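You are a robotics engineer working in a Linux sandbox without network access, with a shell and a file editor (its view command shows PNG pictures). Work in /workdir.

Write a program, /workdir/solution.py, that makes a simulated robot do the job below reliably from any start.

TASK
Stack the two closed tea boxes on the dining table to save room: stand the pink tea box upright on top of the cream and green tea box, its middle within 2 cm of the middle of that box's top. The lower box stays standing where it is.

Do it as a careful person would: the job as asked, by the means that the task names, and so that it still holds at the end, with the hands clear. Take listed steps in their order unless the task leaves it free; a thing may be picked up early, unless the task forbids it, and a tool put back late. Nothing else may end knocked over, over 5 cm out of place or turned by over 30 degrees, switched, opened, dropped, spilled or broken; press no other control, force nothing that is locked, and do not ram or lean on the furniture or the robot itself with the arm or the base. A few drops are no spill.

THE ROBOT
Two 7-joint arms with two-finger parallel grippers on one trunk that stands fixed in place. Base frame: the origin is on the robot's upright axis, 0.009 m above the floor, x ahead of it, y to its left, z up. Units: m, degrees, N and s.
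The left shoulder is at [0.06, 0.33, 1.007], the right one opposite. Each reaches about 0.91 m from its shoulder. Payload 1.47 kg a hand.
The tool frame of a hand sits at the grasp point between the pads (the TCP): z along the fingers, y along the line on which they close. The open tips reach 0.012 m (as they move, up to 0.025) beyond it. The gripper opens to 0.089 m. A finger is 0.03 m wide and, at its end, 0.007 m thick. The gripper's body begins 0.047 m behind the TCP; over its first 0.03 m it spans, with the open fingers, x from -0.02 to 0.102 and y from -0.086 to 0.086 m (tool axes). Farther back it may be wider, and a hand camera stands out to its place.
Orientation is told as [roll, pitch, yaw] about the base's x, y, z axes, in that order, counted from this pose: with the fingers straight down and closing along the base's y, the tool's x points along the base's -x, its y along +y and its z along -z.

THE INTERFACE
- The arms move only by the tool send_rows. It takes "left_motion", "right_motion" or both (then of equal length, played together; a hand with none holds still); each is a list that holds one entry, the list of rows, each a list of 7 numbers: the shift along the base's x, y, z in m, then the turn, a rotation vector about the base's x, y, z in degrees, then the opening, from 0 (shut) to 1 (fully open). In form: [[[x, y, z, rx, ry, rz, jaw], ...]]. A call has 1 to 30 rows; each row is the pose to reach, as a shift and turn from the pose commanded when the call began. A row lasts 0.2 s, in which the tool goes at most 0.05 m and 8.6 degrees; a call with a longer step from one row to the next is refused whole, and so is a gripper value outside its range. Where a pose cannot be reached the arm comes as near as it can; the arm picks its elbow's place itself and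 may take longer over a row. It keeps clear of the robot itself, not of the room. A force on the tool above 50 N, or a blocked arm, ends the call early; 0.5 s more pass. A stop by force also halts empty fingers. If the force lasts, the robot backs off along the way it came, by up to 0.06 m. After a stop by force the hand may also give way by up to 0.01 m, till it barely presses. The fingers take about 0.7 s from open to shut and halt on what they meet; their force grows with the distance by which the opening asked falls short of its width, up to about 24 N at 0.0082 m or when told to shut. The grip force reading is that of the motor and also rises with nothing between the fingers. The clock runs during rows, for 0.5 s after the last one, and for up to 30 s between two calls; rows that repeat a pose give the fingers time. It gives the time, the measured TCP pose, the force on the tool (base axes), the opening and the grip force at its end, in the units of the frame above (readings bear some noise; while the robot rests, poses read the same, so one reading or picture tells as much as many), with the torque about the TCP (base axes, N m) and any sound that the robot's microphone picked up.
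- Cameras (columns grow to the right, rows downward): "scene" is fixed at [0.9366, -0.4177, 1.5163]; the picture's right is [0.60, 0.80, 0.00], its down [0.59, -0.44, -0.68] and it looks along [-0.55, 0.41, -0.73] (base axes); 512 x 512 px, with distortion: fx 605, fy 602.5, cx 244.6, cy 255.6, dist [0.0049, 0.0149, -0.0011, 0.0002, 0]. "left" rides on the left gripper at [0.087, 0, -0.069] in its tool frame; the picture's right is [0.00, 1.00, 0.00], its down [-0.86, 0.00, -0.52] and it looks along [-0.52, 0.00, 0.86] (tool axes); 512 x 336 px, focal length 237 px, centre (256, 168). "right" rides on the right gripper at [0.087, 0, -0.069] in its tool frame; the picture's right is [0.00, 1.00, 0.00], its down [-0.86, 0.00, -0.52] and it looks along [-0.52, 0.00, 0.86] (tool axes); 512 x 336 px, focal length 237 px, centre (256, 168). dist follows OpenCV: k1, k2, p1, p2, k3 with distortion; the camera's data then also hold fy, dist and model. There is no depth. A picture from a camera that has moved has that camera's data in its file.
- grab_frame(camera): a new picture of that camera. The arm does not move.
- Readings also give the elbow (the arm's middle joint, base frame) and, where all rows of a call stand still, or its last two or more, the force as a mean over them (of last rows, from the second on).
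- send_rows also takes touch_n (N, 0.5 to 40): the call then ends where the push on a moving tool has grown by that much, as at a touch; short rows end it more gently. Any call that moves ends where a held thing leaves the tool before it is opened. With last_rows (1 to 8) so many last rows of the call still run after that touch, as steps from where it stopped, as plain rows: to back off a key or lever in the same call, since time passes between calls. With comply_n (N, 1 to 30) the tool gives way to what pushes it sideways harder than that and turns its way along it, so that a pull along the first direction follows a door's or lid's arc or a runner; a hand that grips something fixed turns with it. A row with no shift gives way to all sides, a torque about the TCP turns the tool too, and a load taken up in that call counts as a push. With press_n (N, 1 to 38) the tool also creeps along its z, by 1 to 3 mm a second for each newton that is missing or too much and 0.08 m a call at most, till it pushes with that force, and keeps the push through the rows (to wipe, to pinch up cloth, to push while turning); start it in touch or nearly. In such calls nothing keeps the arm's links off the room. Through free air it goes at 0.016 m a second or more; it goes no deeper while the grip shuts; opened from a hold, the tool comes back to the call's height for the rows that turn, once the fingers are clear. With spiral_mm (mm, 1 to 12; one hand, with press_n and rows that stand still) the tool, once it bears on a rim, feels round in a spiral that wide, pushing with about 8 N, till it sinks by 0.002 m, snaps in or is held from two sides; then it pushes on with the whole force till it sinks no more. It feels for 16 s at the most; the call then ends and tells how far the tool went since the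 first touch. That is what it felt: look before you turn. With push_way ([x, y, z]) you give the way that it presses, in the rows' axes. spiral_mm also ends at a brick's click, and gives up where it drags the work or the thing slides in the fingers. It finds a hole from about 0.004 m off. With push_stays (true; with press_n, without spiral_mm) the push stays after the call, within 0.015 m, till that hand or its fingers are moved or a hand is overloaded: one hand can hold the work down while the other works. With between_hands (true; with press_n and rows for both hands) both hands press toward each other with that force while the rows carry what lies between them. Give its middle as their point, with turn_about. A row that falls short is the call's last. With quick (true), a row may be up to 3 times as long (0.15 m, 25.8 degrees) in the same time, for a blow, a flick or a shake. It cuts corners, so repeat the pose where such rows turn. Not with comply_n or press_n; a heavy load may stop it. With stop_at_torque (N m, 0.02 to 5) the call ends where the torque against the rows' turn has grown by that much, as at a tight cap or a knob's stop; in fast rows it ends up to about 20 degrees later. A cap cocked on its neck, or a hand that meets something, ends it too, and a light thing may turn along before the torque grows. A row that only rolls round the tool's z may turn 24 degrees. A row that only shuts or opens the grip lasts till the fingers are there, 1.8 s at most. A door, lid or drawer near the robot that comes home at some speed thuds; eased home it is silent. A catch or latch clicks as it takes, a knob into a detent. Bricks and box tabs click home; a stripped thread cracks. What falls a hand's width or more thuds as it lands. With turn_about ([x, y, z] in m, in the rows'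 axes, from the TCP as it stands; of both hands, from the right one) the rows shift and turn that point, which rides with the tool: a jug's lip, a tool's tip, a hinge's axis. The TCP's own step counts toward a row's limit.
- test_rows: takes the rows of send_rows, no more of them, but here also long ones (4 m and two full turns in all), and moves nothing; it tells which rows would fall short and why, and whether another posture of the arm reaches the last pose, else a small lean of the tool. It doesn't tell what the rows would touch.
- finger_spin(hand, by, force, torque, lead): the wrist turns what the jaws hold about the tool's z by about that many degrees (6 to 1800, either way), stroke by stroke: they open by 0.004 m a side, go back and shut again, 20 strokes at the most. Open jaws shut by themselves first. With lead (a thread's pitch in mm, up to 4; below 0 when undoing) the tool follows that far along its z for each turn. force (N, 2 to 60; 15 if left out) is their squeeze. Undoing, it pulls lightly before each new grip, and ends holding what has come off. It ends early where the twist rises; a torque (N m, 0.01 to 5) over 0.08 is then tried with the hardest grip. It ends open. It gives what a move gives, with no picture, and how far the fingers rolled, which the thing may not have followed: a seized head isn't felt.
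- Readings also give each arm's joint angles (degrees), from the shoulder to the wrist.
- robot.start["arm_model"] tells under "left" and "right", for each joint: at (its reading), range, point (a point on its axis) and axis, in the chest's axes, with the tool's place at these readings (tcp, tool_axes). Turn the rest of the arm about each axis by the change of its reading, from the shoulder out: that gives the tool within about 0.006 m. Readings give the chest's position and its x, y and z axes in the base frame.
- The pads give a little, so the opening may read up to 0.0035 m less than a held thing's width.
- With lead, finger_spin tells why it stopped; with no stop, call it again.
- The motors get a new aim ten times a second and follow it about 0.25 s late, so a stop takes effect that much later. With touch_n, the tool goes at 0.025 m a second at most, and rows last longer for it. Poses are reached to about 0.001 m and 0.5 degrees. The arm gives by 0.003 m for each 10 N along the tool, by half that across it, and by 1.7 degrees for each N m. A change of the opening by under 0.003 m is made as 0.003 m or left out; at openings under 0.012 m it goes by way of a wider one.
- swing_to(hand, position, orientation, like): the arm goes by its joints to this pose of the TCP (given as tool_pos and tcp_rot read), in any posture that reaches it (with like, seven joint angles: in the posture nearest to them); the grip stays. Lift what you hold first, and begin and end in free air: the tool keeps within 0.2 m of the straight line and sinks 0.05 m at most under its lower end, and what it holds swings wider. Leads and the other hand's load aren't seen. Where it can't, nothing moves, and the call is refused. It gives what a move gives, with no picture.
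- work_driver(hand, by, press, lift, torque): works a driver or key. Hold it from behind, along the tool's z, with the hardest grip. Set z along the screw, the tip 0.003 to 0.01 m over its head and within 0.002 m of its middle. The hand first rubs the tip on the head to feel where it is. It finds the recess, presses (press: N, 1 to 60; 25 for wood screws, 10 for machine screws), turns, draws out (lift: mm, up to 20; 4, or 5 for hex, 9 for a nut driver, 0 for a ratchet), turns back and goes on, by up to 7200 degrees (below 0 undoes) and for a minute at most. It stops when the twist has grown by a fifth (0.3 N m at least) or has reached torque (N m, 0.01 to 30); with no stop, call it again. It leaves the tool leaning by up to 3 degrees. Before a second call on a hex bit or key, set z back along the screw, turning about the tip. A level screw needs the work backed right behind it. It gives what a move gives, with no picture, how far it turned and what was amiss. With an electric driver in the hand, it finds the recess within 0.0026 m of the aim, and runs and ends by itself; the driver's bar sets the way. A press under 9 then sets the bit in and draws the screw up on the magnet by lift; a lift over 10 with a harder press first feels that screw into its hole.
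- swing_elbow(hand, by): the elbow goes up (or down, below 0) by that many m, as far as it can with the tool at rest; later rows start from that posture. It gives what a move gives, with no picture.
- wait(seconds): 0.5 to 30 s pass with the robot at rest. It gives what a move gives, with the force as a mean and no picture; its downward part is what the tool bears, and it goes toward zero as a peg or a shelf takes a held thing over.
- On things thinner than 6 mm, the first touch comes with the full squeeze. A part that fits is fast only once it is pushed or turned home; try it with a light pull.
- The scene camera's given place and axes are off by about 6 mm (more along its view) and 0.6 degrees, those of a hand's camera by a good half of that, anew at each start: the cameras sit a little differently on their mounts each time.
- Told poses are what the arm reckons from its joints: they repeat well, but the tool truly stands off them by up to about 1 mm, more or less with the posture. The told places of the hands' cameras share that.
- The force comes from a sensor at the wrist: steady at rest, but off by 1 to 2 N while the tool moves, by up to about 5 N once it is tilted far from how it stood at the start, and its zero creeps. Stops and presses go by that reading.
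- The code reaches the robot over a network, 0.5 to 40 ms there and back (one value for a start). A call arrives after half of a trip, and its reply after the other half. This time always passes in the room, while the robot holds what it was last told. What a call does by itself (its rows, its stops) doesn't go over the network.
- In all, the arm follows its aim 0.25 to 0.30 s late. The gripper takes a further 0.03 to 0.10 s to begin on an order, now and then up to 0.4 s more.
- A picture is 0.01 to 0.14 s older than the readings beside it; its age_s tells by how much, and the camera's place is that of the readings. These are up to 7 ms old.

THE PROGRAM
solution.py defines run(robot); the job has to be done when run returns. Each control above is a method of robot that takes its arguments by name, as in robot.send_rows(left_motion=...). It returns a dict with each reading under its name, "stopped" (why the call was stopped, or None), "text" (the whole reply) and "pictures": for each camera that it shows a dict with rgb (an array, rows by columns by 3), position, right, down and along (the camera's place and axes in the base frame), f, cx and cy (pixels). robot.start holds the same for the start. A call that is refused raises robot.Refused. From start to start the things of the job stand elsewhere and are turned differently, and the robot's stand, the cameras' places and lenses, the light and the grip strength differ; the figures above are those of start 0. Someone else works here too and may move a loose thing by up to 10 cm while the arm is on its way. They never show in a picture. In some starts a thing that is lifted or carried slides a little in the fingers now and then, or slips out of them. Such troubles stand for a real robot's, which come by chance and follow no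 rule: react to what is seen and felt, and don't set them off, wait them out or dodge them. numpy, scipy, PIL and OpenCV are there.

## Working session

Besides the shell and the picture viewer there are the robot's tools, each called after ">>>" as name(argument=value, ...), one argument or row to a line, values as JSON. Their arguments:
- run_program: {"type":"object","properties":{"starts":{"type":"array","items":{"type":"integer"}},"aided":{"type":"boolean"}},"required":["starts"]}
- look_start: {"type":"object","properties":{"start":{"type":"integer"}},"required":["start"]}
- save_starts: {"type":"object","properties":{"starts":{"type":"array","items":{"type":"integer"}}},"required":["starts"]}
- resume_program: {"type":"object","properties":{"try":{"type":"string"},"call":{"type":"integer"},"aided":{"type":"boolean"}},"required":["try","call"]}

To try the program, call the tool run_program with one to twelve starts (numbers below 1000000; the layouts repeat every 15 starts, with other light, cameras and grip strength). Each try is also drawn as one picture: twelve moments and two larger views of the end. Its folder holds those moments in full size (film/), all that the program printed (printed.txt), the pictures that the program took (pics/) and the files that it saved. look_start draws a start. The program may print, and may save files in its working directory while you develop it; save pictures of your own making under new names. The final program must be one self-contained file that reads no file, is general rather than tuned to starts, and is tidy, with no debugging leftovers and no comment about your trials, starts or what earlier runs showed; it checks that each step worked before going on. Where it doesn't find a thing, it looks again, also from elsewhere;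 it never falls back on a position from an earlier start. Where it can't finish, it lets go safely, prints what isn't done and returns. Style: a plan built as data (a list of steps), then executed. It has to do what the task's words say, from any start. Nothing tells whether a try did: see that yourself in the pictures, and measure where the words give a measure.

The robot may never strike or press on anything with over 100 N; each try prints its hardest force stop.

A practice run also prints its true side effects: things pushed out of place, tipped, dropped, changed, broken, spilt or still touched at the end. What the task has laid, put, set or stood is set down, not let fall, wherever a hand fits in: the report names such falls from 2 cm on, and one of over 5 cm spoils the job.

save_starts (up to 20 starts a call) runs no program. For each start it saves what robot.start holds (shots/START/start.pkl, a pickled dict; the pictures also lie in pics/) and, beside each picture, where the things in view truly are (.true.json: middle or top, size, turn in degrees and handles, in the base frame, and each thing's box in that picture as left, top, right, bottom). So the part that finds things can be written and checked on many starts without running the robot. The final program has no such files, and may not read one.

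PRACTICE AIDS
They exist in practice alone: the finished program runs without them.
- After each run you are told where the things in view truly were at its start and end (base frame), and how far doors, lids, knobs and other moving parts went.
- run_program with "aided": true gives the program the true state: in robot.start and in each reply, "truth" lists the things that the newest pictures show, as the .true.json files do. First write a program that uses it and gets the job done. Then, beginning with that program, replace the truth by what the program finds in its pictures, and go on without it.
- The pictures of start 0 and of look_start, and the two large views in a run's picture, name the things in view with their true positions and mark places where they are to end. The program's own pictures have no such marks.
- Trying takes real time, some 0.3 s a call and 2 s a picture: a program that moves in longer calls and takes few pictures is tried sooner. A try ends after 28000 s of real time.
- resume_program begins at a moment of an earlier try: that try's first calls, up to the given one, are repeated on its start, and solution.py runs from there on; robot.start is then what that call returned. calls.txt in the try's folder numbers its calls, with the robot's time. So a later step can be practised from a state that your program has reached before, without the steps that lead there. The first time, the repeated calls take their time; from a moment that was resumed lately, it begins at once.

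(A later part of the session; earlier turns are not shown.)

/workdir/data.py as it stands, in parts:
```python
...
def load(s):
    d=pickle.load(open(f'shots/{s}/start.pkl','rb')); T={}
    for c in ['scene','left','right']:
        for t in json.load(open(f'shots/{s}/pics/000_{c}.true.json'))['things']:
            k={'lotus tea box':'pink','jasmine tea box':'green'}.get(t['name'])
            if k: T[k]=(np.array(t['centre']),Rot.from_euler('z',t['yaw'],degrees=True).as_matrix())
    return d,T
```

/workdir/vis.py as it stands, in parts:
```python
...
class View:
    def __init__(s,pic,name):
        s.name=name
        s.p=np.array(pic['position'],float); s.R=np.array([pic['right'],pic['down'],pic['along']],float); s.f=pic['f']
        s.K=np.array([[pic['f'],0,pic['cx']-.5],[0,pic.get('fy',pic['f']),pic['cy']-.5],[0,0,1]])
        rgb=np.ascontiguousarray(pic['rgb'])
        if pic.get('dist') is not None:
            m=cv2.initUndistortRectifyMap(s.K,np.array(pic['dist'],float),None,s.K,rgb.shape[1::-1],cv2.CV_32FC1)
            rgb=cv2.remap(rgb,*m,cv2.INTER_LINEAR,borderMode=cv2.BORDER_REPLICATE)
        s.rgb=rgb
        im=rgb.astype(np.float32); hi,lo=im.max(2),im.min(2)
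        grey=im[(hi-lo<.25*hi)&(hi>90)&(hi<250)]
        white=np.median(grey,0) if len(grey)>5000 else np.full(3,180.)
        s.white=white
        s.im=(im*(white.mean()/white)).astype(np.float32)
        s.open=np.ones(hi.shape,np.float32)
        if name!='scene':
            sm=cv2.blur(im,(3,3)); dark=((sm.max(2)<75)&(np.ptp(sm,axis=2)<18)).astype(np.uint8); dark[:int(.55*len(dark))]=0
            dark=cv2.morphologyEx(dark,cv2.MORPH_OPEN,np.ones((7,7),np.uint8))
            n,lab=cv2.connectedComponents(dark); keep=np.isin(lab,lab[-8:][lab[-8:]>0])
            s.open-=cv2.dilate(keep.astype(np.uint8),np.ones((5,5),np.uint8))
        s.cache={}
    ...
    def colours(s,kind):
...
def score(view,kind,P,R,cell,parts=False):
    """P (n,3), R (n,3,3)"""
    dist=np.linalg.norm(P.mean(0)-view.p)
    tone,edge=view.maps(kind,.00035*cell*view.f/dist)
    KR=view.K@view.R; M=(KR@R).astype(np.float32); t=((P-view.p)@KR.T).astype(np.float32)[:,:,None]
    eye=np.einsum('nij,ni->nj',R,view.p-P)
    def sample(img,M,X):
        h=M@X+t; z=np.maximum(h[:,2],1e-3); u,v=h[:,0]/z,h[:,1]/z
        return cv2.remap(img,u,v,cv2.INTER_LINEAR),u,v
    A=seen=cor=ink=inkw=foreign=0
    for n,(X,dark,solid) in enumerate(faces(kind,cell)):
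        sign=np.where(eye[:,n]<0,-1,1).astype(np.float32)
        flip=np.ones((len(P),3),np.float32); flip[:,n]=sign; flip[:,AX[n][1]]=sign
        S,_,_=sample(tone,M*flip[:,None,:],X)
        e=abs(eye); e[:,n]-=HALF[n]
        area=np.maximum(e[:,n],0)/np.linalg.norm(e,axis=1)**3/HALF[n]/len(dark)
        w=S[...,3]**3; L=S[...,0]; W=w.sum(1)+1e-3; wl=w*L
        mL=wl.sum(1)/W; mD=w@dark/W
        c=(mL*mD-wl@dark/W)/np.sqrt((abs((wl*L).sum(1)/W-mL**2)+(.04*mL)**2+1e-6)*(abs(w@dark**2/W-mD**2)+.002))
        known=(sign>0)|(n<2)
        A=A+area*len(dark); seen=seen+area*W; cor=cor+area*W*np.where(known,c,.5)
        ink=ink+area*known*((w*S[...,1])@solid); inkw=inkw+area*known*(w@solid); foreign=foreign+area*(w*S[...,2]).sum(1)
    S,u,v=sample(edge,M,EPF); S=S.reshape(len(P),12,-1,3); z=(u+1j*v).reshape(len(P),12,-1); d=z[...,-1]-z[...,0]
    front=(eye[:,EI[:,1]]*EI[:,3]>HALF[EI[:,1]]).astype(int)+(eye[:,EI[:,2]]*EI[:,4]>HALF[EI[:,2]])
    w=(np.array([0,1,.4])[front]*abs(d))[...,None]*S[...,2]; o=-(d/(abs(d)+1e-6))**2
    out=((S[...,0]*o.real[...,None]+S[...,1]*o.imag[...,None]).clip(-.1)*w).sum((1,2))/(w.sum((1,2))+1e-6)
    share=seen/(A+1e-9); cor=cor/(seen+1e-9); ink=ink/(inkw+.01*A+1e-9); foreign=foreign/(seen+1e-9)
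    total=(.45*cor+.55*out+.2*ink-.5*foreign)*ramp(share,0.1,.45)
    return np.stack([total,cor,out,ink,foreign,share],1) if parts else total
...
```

```bash
cd /workdir && mkdir -p src && cat > src/a_vision.py <<'E'
"""Stand the pink tea box upright on top of the cream and green tea box.

The boxes are found by fitting a model of their shape and print to the pictures. The job
itself is the list PLAN at the end of this file. Every step checks its own result; after a
setback the hand lets go safely and the list is begun again with a fresh look.
"""
from collections import namedtuple
from functools import lru_cache
from itertools import product

import cv2
import numpy as np
from scipy.spatial.transform import Rotation

UP = np.array([0.0, 0.0, 1.0])
HALF = np.array([0.035, 0.0275, 0.055])   # half a tea box's width, depth and height
CORNERS = np.array(list(product((-1, 1), repeat=3))) * HALF
USUAL_TABLE_HEIGHT = 0.74                 # seeds the search; the true height is measured
HANDS = ("left", "right")
CAMERAS = ("scene",) + HANDS


class Setback(Exception):
    """A step did not have the result that it should have."""


# ---------------------------------------------------------------- geometry

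class Pose(namedtuple("Pose", "p R")):
    """A place p and a rotation matrix R."""

    def __matmul__(self, other):
        return Pose(self.p + self.R @ other.p, self.R @ other.R)

    def inverse(self):
        return Pose(-self.R.T @ self.p, self.R.T)

    def shifted(self, by):
        return Pose(self.p + by, self.R)

    def to_world(self, points):
        return self.p + points @ self.R.T

    def to_local(self, points):
        return (points - self.p) @ self.R


def norm(vectors):
    return np.linalg.norm(vectors, axis=-1)


def unit(vector):
    return vector / (norm(vector) + 1e-12)


def ramp(value, zero_at, one_at):
    return np.clip((value - zero_at) / (one_at - zero_at), 0, 1)


def turn_by(rotation_vectors):
    return Rotation.from_rotvec(rotation_vectors).as_matrix()


def yaw_by(degrees):
    return turn_by(np.multiply.outer(np.radians(degrees), UP))


def turn_between(start, end):
    return Rotation.from_matrix(end @ start.T).as_rotvec()


def degrees_between(start, end):
    return np.degrees(np.arccos(np.clip(((start * end).sum() - 1) / 2, -1, 1)))


def turn_onto(direction, target):
    """The shortest turn that takes one unit vector onto another."""
    axis = np.cross(direction, target)
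    return turn_by(unit(axis) * np.arctan2(norm(axis), direction @ target))


def is_near(one, other, metres, degrees):
    return norm(one.p - other.p) < metres and degrees_between(one.R, other.R) < degrees


def stretched(direction, across, along):
    """A matrix that scales differently along a direction and across it."""
    return across * np.eye(3) + (along - across) * np.outer(unit(direction), unit(direction))


def levelled(R):
    """The nearest orientation in which a box lies flat on one of its faces."""
    axis = np.argmax(abs(R[2]))
    return turn_onto(R[:, axis] * np.sign(R[2, axis]), UP) @ R


def half_height(R):
    return abs(R[2]) @ HALF


def is_upright(box):
    return box.R[2, 2] > 0.99


def distance_to_box(box, points):
    return norm(np.maximum(abs(box.to_local(points)) - HALF, 0))


UPRIGHT = np.eye(3)
FALLEN = list(turn_by(np.radians([(90, 0, 0), (-90, 0, 0), (0, 90, 0), (0, -90, 0), (180, 0, 0)])))


# ---------------------------------------------------------------- a box in one picture

# The print of a face as patches: left, right, bottom and top in mm from the face's middle,
# then how dark the patch is and whether it is solid ink.
SIDE_PRINT = [(-28, 28, -55, -37.5, 1, 1), (-17, 17, -33, -16, 0.6, 0),
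              (-22, 20, -10, 21.5, 0.25, 0), (-23, 23, 30.5, 38, 0.5, 0),
              (-28, 28, 49.4, 50.7, 1, 0)]
FRONT_PRINT = [(-17, 17, 39, 45.5, 0.4, 0), (-28.5, 28.5, 17.5, 26.5, 0.5, 0),
               (-23, 23, 3, 10, 0.35, 0), (-13, 16, -30, -4, 0.7, 0),
               (-35, 35, -55, -33, 1, 1), (-11, 11, -46, -38, 0.7, 0)]
LID_PRINT = [(-35, 35, -28, -19.3, 1, 1), (-30, 30, -1, 5.5, 0.45, 0), (-35, 35, 24, 25, 0.8, 0)]
PRINT = {
    "pink": (SIDE_PRINT, FRONT_PRINT + [(-35, 35, 50, 55, 1, 1), (-35, 35, -33, -29, 1, 1)],
             LID_PRINT),
    "green": (SIDE_PRINT, FRONT_PRINT + [(-35, -18, -33, -26, 1, 1), (17, 35, -33, -22, 1, 1)],
              LID_PRINT),
}
FACE_AXES = ((1, 2, 1), (0, 2, -1), (0, 1, 1))   # across, upward, sense of across
INK_HUE = {"pink": (16, 0.2), "green": (-118, 0.5)}   # chroma angle and its tolerance (a slope)
WOOD_HUES = (-42, -12)
EDGES = np.array([(a, (a + 1) % 3, (a + 2) % 3, i, j)
                  for a in range(3) for i in (-1, 1) for j in (-1, 1)])

GRID_STEP = 0.008
GRID = np.dstack(np.meshgrid(np.arange(0.2, 1.1, GRID_STEP), np.arange(-1.2, 1.2, GRID_STEP),
                             [0.0]))
WEAK_MATCH, GOOD_MATCH = 0.5, 0.64

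Sighting = namedtuple("Sighting", "view pose score")


@lru_cache(maxsize=None)
def face_samples(kind, cell):
    """For the side, front and lid: points cell mm apart, their darkness and their ink."""
    faces = []
    for normal, ((across, upward, sense), patches) in enumerate(zip(FACE_AXES, PRINT[kind])):
        w, h = HALF[[across, upward]] * 1000 - 2.5
        u, v = np.meshgrid(np.arange(0.125 - w, w, 0.25), np.arange(0.125 - h, h, 0.25))
        sheet = np.dstack([u, v, 0 * u, 0 * u]).astype(np.float32)
        for left, right, bottom, top, dark, solid in patches:
            sheet[(u > left) & (u < right) & (v > bottom) & (v < top), 2:] = dark, solid
        size = round(2 * w / cell), round(2 * h / cell)
        u, v, dark, solid = cv2.resize(sheet, size, interpolation=cv2.INTER_AREA).reshape(-1, 4).T
        points = np.full((3, len(u)), HALF[normal], np.float32)
        points[across], points[upward] = sense * u / 1000, v / 1000
        faces.append((points, dark.copy(), solid.copy()))
    return faces


@lru_cache(maxsize=None)
def edge_samples(count=14):
    points = np.zeros((3, len(EDGES), count), np.float32)
    for edge, (a, b, c, side_b, side_c) in enumerate(EDGES):
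        points[a, edge] = np.linspace(-0.9, 0.9, count) * HALF[a]
        points[b, edge], points[c, edge] = side_b * HALF[b], side_c * HALF[c]
    return points.reshape(3, -1)


class View:
    """One picture, undistorted and white-balanced, with its camera's told pose."""

    def __init__(self, camera, picture):
        self.camera, self.f = camera, picture["f"]
        self.p = np.array(picture["position"], float)
        self.axes = np.array([picture["right"], picture["down"], picture["along"]], float)
        lens = np.array([[self.f, 0, picture["cx"] - 0.5],
                         [0, picture.get("fy", self.f), picture["cy"] - 0.5], [0, 0, 1]])
        self.projection = lens @ self.axes
        rgb = np.array(picture["rgb"], np.float32)
        self.size = rgb.shape[1::-1]
        if picture.get("dist") is not None:
            maps = cv2.initUndistortRectifyMap(lens, np.array(picture["dist"], float), None, lens,
                                               self.size, cv2.CV_32FC1)
            rgb = cv2.remap(rgb, *maps, cv2.INTER_LINEAR, borderMode=cv2.BORDER_REPLICATE)
        some = rgb[::3, ::3].reshape(-1, 3)
        peak = some.max(1)
        greys = some[(np.ptp(some, axis=1) < 0.25 * peak) & (peak > 90) & (peak < 250)]
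        if len(greys) > 0.15 * len(some):
            white = np.median(greys, 0)
            rgb *= white.mean() / white
        self.rgb = rgb
        r, g, b = cv2.split(cv2.GaussianBlur(rgb, (0, 0), 0.8))
        self.chroma = (r - g + 1j * (b - g)) / (r + g + b + 30)
        self.fingers = self._own_fingers((r + g + b < 200) & (abs(self.chroma) < 0.1))

    def _own_fingers(self, black):
        """The black shapes that reach into a hand camera's picture from below."""
        if self.camera not in HANDS:
            return np.zeros(black.shape, np.uint8)
        black[:int(0.55 * len(black))] = False
        black = cv2.morphologyEx(black.astype(np.uint8), cv2.MORPH_OPEN, np.ones((7, 7)))
        labels = cv2.connectedComponents(black)[1]
        return black * np.isin(labels, labels[-12:])

    def project(self, points):
        rays = (points - self.p) @ self.projection.T
        return rays[..., :2] / np.maximum(rays[..., 2:], 1e-3)

    def depth(self, points):
        return (points - self.p) @ self.axes[2]

    def shows(self, points):
        pixels = self.project(points)
        return ((pixels > 0) & (pixels < self.size)).all(-1) & (self.depth(points) > 0.03)

    def bare_wood(self, height):
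        """Which cells of GRID show the bare table top."""
        hue = np.angle(self.chroma, deg=True)
        wood = (abs(self.chroma) > 0.08) & (hue > WOOD_HUES[0]) & (hue < WOOD_HUES[1])
        pixels = self.project(GRID + height * UP).astype(np.float32)
        return cv2.remap(wood.astype(np.uint8), pixels, None, cv2.INTER_NEAREST)


class Matcher:
    """Fits the model of one box to the pixels of one view that are not hidden."""

    def __init__(self, view, kind, hidden):
        self.view, self.kind = view, kind
        self.clear = 1 - cv2.dilate(hidden, np.ones((5, 5))).astype(np.float32)
        hue, slope = INK_HUE[kind]
        tint = view.chroma * np.complex64(np.exp(-1j * np.radians(hue)))
        aside = np.maximum(abs(tint.imag) - slope * np.maximum(tint.real, 0), 0)
        self.foreign = ramp(np.hypot(aside, np.minimum(tint.real, 0)), 0.035, 0.075)
        self.ink = ramp(tint.real, 0.08, 0.15) * (1 - self.foreign)
        self.random = np.random.default_rng(0)
        self.levels = {}

    def _maps(self, blur):
        """The picture's tones and its edge directions, blurred by about so many pixels."""
        sigma = 2 ** (np.clip(round(2 * np.log2(blur)), -1, 7) / 2)
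        if sigma not in self.levels:
            smooth = cv2.GaussianBlur(np.log(self.view.rgb + 25), (0, 0), max(sigma, 0.9))
            gx, gy = (cv2.Scharr(smooth, cv2.CV_32F, *way, scale=0.078 * np.hypot(sigma, 1))
                      for way in ((1, 0), (0, 1)))
            third = np.full(3, 1 / 3, np.float32)
            xx, yy, xy = gx * gx @ third, gy * gy @ third, gx * gy @ third
            strength = np.sqrt(xx + yy)
            scale = 1 / ((strength + 0.02) * (strength + 0.25))
            tones = np.dstack([self.view.rgb @ third / 255, self.ink, self.foreign, self.clear])
            self.levels[sigma] = (cv2.GaussianBlur(tones, (0, 0), sigma),
                                  np.dstack([(xx - yy) * scale, 2 * xy * scale, self.clear]))
        return self.levels[sigma]

    def _sample(self, image, places, turns, points):
        projection = self.view.projection
        rays = (projection @ turns).astype(np.float32) @ points
        rays += ((places - self.view.p) @ projection.T).astype(np.float32)[:, :, None]
        depth = np.maximum(rays[:, 2], 1e-3)
        u, v = rays[:, 0] / depth, rays[:, 1] / depth
        return cv2.split(cv2.remap(image, u, v, cv2.INTER_LINEAR)), u, v

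    def _print_match(self, tones, places, turns, eyes, cell):
        """How well the faces' print and colours agree, and what share of them is in view."""
        whole = seen = pattern = ink_seen = ink_due = 1e-9
        for normal, (points, dark, solid) in enumerate(face_samples(self.kind, cell)):
            flip = np.ones((len(places), 1, 3))
            flip[:, 0, [normal, FACE_AXES[normal][0]]] = np.where(eyes[:, [normal]] < 0, -1, 1)
            (light, ink, foreign, clear), _, _ = self._sample(tones, places, turns * flip, points)
            to_eye = abs(eyes) - np.eye(3)[normal] * HALF
            area = np.maximum(to_eye[:, normal], 0) / norm(to_eye) ** 3 / HALF[normal] / len(dark)
            weight = clear * clear * clear
            count, lit = weight.sum(1) + 1e-3, weight * light
            mean_light, mean_dark = lit.sum(1) / count, weight @ dark / count
            var_light = abs((lit * light).sum(1) / count - mean_light ** 2)
            var_dark = abs(weight @ dark ** 2 / count - mean_dark ** 2)
            correlation = (mean_light * mean_dark - lit @ dark / count) / np.sqrt(
                (var_light + (0.04 * mean_light) ** 2 + 1e-6) * (var_dark + 0.002))
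            printed = (eyes[:, normal] > 0) | (normal < 2)
            whole = whole + area * len(dark)
            seen = seen + area * count
            pattern = pattern + area * (0.45 * count * np.where(printed, correlation, 0.5)
                                        - 0.5 * (weight * foreign).sum(1))
            ink_seen = ink_seen + area * printed * (weight * ink @ solid)
            ink_due = ink_due + area * printed * (weight @ solid)
        return pattern / seen + 0.2 * ink_seen / (ink_due + 0.01 * whole), seen / whole

    def _outline_match(self, directions, places, turns, eyes):
        """How well the box's visible edges lie along edges of the picture."""
        channels, u, v = self._sample(directions, places, turns, edge_samples())
        cos, sin, clear, pixels = (a.reshape(len(places), len(EDGES), -1)
                                   for a in (*channels, u + 1j * v))
        line = pixels[..., -1:] - pixels[..., :1]
        across = -(line / (abs(line) + 1e-6)) ** 2
        faces_shown = sum(eyes[:, EDGES[:, k]] * EDGES[:, k + 2] > HALF[EDGES[:, k]] for k in (1, 2))
        weight = np.array([0, 1, 0.4])[faces_shown][..., None] * abs(line) * clear
        agreement = np.maximum(cos * across.real + sin * across.imag, -0.1)
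        return (agreement * weight).sum((1, 2)) / (weight.sum((1, 2)) + 1e-6)

    def score(self, places, turns, cell):
        """The match of many poses at once, at a detail of cell mm."""
        view = self.view
        tones, directions = self._maps(0.00035 * cell * view.f / norm(places.mean(0) - view.p))
        eyes = np.einsum("nij,ni->nj", turns, view.p - places)
        pattern, share = self._print_match(tones, places, turns, eyes, cell)
        outline = self._outline_match(directions, places, turns, eyes)
        return (pattern + 0.55 * outline) * ramp(share, 0.1, 0.4)

    def refine(self, guess, shift, turn, cells=(8, 5, 3), rounds=7, tries=56):
        """The best pose near a guess; the matrices shift and turn say how far off it may be."""
        def poses(steps):
            return guess.p + steps[:, :3] @ shift.T, turn_by(steps[:, 3:] @ turn.T) @ guess.R

        weights = np.log(tries // 4 + 0.5) - np.log(np.arange(1, tries // 4 + 1))
        weights /= weights.sum()
        mean, spread = np.zeros(6), np.eye(6)
        for cell in cells:
            spread = spread + 0.01 * np.eye(6)
            for _ in range(rounds):
                steps = self.random.standard_normal((tries, 6)) @ np.linalg.cholesky(spread).T
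                steps[0] = 0
                scores = self.score(*poses(mean + steps), cell) - 0.001 * norm(mean + steps) ** 2
                best = steps[np.argsort(-scores)[:len(weights)]]
                mean = mean + weights @ best
                spread = 0.4 * spread + 0.6 * (best.T * weights) @ best
        places, turns = poses(mean[None])
        return Sighting(self.view, Pose(places[0], turns[0]), self.score(places, turns, cells[-1])[0])

    def _worth_trying(self, places):
        """The places at which the picture has roughly the box's colours."""
        view = self.view
        places = places[view.shows(places)]
        pixels, scale = view.project(places), view.f / view.depth(places)[:, None]
        tinted = ramp(abs(view.chroma), 0.02, 0.05) * (1 - self.foreign) * self.clear
        sums = cv2.integral(np.dstack([tinted, self.foreign]))

        def mean_within(metres):
            (a, b), (c, d) = (np.clip(pixels + way * metres * scale, 0, view.size).astype(int).T
                              for way in (-1, 1))
            total = sums[d, c] - sums[d, a] - sums[b, c] + sums[b, a]
            return total / np.maximum((c - a) * (d - b), 1)[:, None]

        return places[(mean_within(0.04)[:, 0] > 0.12) & (mean_within(0.02)[:, 1] < 0.4)]

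    def search(self, spots, rests, keep=4):
        """The best few poses of a box that rests on one of the spots in one of these ways."""
        seeds = []
        for rest in rests:
            places = self._worth_trying(spots + half_height(rest) * UP)
            turns = yaw_by(np.arange(0, 360, 20)) @ rest
            for first in range(0, len(places), 40):
                some = places[first:first + 40]
                scores = self.score(np.repeat(some, len(turns), 0),
                                    np.tile(turns, (len(some), 1, 1)), 10).reshape(len(some), -1)
                seeds += [(row.max(), Pose(p, turns[row.argmax()])) for row, p in zip(scores, some)]
        distinct = []
        for _, pose in sorted(seeds, key=lambda seed: -seed[0]):
            if len(distinct) < keep and not any(is_near(pose, o, 0.025, 30) for o in distinct):
                distinct.append(pose)
        return [self.refine(pose, stretched(pose.p - self.view.p, 0.005, 0.012), resting_play(pose))
                for pose in distinct]


def resting_play(box):
    """How far a resting box may be turned from a guess: a fallen one may also lean."""
    lean = 0 if is_upright(box) else 0.1
    return np.diag([lean, lean, 0.12])


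# ---------------------------------------------------------------- the boxes in all pictures

class Fusion:
    """A Kalman filter over the two boxes' places and the cameras' mounting errors."""

    SLOTS = {"pink": slice(0, 3), "green": slice(3, 6),
             "scene": slice(6, 12), "left": slice(12, 18), "right": slice(18, 24)}

    def __init__(self):
        scene, hand = [0.006, 0.006, 0.009] + [0.011] * 3, [0.003] * 3 + [0.006] * 3
        self.state = np.zeros(24)
        self.covariance = np.diag(np.square([1.0] * 6 + scene + hand + hand))

    def place(self, kind):
        return self.state[self.SLOTS[kind]].copy()

    def _mount_effect(self, view, point):
        effect = np.zeros((3, len(self.state)))
        effect[:, self.SLOTS[view.camera]] = np.vstack(
            [view.axes, np.cross(view.axes, point - view.p)]).T
        return effect

    def seeming_shift(self, view, point):
        """By how much a point seems displaced in a view, and the covariance of that."""
        effect = self._mount_effect(view, point)
        return effect @ self.state, effect @ self.covariance @ effect.T

    def forget(self, kind, near):
        slot = self.SLOTS[kind]
        self.state[slot] = near
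        self.covariance[slot] = self.covariance[:, slot] = 0
        self.covariance[slot, slot] = 0.05 ** 2 * np.eye(3)

    def absorb(self, kind, sighting):
        """Take a sighting in, unless it is at odds with what is known."""
        view, place = sighting.view, sighting.pose.p
        effect = self._mount_effect(view, place)
        effect[:, self.SLOTS[kind]] = np.eye(3)
        distance = norm(place - view.p)
        noise = (1 + 2 * ramp(sighting.score, 0.7, WEAK_MATCH)) * stretched(
            place - view.p, 0.001 + 0.001 * distance, 0.001 + 0.015 * distance)
        surprise = place - effect @ self.state
        weight = np.linalg.inv(effect @ self.covariance @ effect.T + noise @ noise)
        if surprise @ weight @ surprise > 20:
            return False
        gain = self.covariance @ effect.T @ weight
        self.state += gain @ surprise
        self.covariance -= gain @ effect @ self.covariance
        return True


def support(sightings):
    return sum(sighting.score - 0.4 for sighting in sightings)


def convincing(sightings):
    return support(sightings) > GOOD_MATCH - 0.4


def sharpness(sighting):
    view = sighting.view
    return (sighting.score - 0.4) ** 2 * view.f / norm(sighting.pose.p - view.p)


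class Scene:
    """What is known of the table and the two boxes."""

    def __init__(self):
        self.fusion = Fusion()
        self.boxes = {}
        self.table_height = USUAL_TABLE_HEIGHT
        self.views, self.robot_balls = [], np.zeros((0, 4))

    def see(self, views, robot_balls):
        self.views, self.robot_balls = views, robot_balls

    def bare_table(self):
        wood = np.max([view.bare_wood(self.table_height) for view in self.views], axis=0)
        return cv2.medianBlur(wood, 5)

    def _matcher(self, view, kind, guess=None):
        """A matcher that leaves out what the robot and the other box hide."""
        hidden = view.fingers.copy()
        for ball in self.robot_balls:
            middle, radius = ball[:3], ball[3]
            if view.depth(middle) < 0.16:
                continue
            if guess is not None:
                sight_line = np.linspace(middle, middle + 0.3 * unit(view.p - middle), 30)
                if distance_to_box(guess, sight_line[1:]).min() < 0.3 * radius:
                    continue
            middle = middle + self.fusion.seeming_shift(view, middle)[0]
            cv2.circle(hidden, view.project(middle).astype(int).tolist(),
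                       int(radius * view.f / view.depth(middle)), 1, -1)
        for name, box in self.boxes.items():
            if name != kind and guess is not None and norm(box.p - view.p) < norm(guess.p - view.p):
                corners = box.to_world(CORNERS) + self.fusion.seeming_shift(view, box.p)[0]
                if view.depth(corners).min() > 0.01:
                    outline = cv2.convexHull(view.project(corners).round().astype(np.int32))
                    cv2.fillConvexPoly(hidden, outline, 1)
        return Matcher(view, kind, hidden)

    def _fit_near(self, view, kind, guess, shift, turn):
        """The sighting of a box near a guess, as a list of one or none."""
        if not view.shows(guess.to_world(CORNERS)).any():
            return []
        offset, doubt = self.fusion.seeming_shift(view, guess.p)
        shift = np.linalg.cholesky(doubt + shift ** 2 * np.eye(3))
        sighting = self._matcher(view, kind, guess).refine(guess.shifted(offset), shift, turn)
        return [sighting] if sighting.score > WEAK_MATCH else []

    def _search(self, kind, rests):
        """The sightings anywhere on the table that agree best with each other."""
        spots = GRID[cv2.dilate(self.bare_table(), np.ones((19, 19))) > 0] + self.table_height * UP
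        if kind == "pink" and "green" in self.boxes:
            under_green = norm((spots - self.boxes["green"].p)[:, :2]) < 0.04
            spots = np.vstack([spots, spots[under_green] + 2 * HALF * UP])
        found = [s for view in self.views for s in self._matcher(view, kind).search(spots, rests)
                 if s.score > WEAK_MATCH
                 and norm(spots + half_height(s.pose.R) * UP - s.pose.p).min() < 0.04]
        found.sort(key=lambda sighting: sighting.score)
        groups = [list({other.view: other for other in found + [one]
                        if norm(other.pose.p - one.pose.p) < 0.045
                        and abs(np.diag(other.pose.R.T @ one.pose.R)).min() > 0.95}.values())
                  for one in found]
        return max(groups, key=support, default=[])

    def _update(self, kind, sightings, moved):
        best, *others = sorted(sightings, key=sharpness, reverse=True)
        if moved or not self.fusion.absorb(kind, best):
            self.fusion.forget(kind, best.pose.p)
            self.fusion.absorb(kind, best)
        alike = [best] + [s for s in others if self.fusion.absorb(kind, s)
                          and degrees_between(s.pose.R, best.pose.R) < 10]
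        turn = Rotation.from_matrix([s.pose.R for s in alike]).mean([sharpness(s) for s in alike])
        self.boxes[kind] = Pose(self.fusion.place(kind), turn.as_matrix())
        if kind == "green":
            self.table_height = self.boxes[kind].p[2] - HALF[2]

    def locate(self, kind, moved=False):
        """Find a resting box in the newest views: where it last was, or else anywhere."""
        found = []
        if kind in self.boxes:
            guess = self.boxes[kind]
            if degrees_between(guess.R, levelled(guess.R)) < 8:
                guess = Pose(guess.p, levelled(guess.R))
            for view in self.views:
                found += self._fit_near(view, kind, guess, 0.005, resting_play(guess))
        for rests in [[UPRIGHT], FALLEN] if kind == "pink" else [[UPRIGHT]]:
            if not any(sighting.score > GOOD_MATCH + 0.04 for sighting in found):
                found = max(found, self._search(kind, rests), key=support)
        if convincing(found):
            self._update(kind, found, moved)
        return convincing(found)

    def locate_held(self, guess, pinch_axis):
        """Find the pink box in the fingers, where it may have slid or swivelled."""
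        found = []
        for shift, swivel in ((0.005, 0.08), (0.015, 0.3)):
            if sum(sighting.score > GOOD_MATCH for sighting in found) < 2:
                turn = stretched(pinch_axis, 0.01, swivel)
                fits = [s for view in self.views
                        for s in self._fit_near(view, "pink", guess, shift, turn)]
                found = max(found, fits, key=support)
        if convincing(found):
            self._update("pink", found, moved=True)
        return convincing(found)
E
cat > t5.py <<'E'
import sys,time; sys.path.insert(0,'src')
from a_vision import *; from data import load
np.set_printoptions(precision=1,suppress=True,linewidth=150)
old=Scene._update
def upd(s,k,f,m): s.f=f; old(s,k,f,m)
Scene._update=upd
E=[];t0=time.time()
for s in range(60):
    d,T=load(s); sc=Scene(); sc.see([View(c,p) for c,p in d['pictures'].items()],np.zeros((0,4))); F={}
    for k in('green','pink'):
        if not sc.locate(k): print(s,k,'not found')
        else: F[k]=sc.f
    for k,b in sc.boxes.items():
        e=(b.p-T[k][0])*1000; a=degrees_between(b.R,T[k][1]); E.append([*e,a])
        if norm(e)>9 or a>3 or support(F[k])<.45: print(s,k,e,round(a,1),[(f.view.camera,round(float(f.score),2)) for f in F[k]])
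print(time.time()-t0); print(np.mean(E,0),np.std(E,0))
E
python3 t5.py
```

```text
5 green [12.5 -0.4 -4.5] 1.2 [('right', 0.77), ('left', 0.71)]
7 green [ 0.1 -0.5  4. ] 0.1 [('scene', 0.53), ('left', 0.62)]
16 green [ 9.5 -1.1 -6.9] 1.6 [('scene', 0.74), ('right', 0.59)]
22 green [ 0.5  4.1 -4.1] 0.1 [('left', 0.72)]
29 green [ 9.  -4.3 -8.9] 0.2 [('right', 0.66), ('scene', 0.81), ('left', 0.79)]
31 green [ 8.2 -3.8 -7.2] 1.6 [('scene', 0.85), ('left', 0.63), ('right', 0.7)]
33 green [ -0.9 -10.3   1.4] 0.3 [('scene', 0.78), ('left', 0.58)]
36 green [ 6.9  5.3 -4.9] 0.1 [('scene', 0.66), ('right', 0.77)]
44 green [  7.7   5.7 -13.6] 0.7 [('right', 0.72), ('scene', 0.75)]
45 green [ 4.2  3.4 -7.9] 0.6 [('scene', 0.75), ('right', 0.69), ('left', 0.72)]
46 green [  3.8  -0.8 -11.3] 0.9 [('scene', 0.76), ('right', 0.84)]
46 pink [ 4.9 -1.4 -8.4] 0.5 [('scene', 0.81), ('left', 0.72), ('right', 0.82)]
51 green [ 6.2 -0.1 -7.4] 0.2 [('scene', 0.78), ('left', 0.69), ('right', 0.81)]
54 green [ 3.8 -1.6 -0.1] 177.3 [('right', 0.66)]
90.11726665496826
[ 2.1 -0.7 -2.1  2. ] [ 3.1  2.5  3.4 16.1]
```

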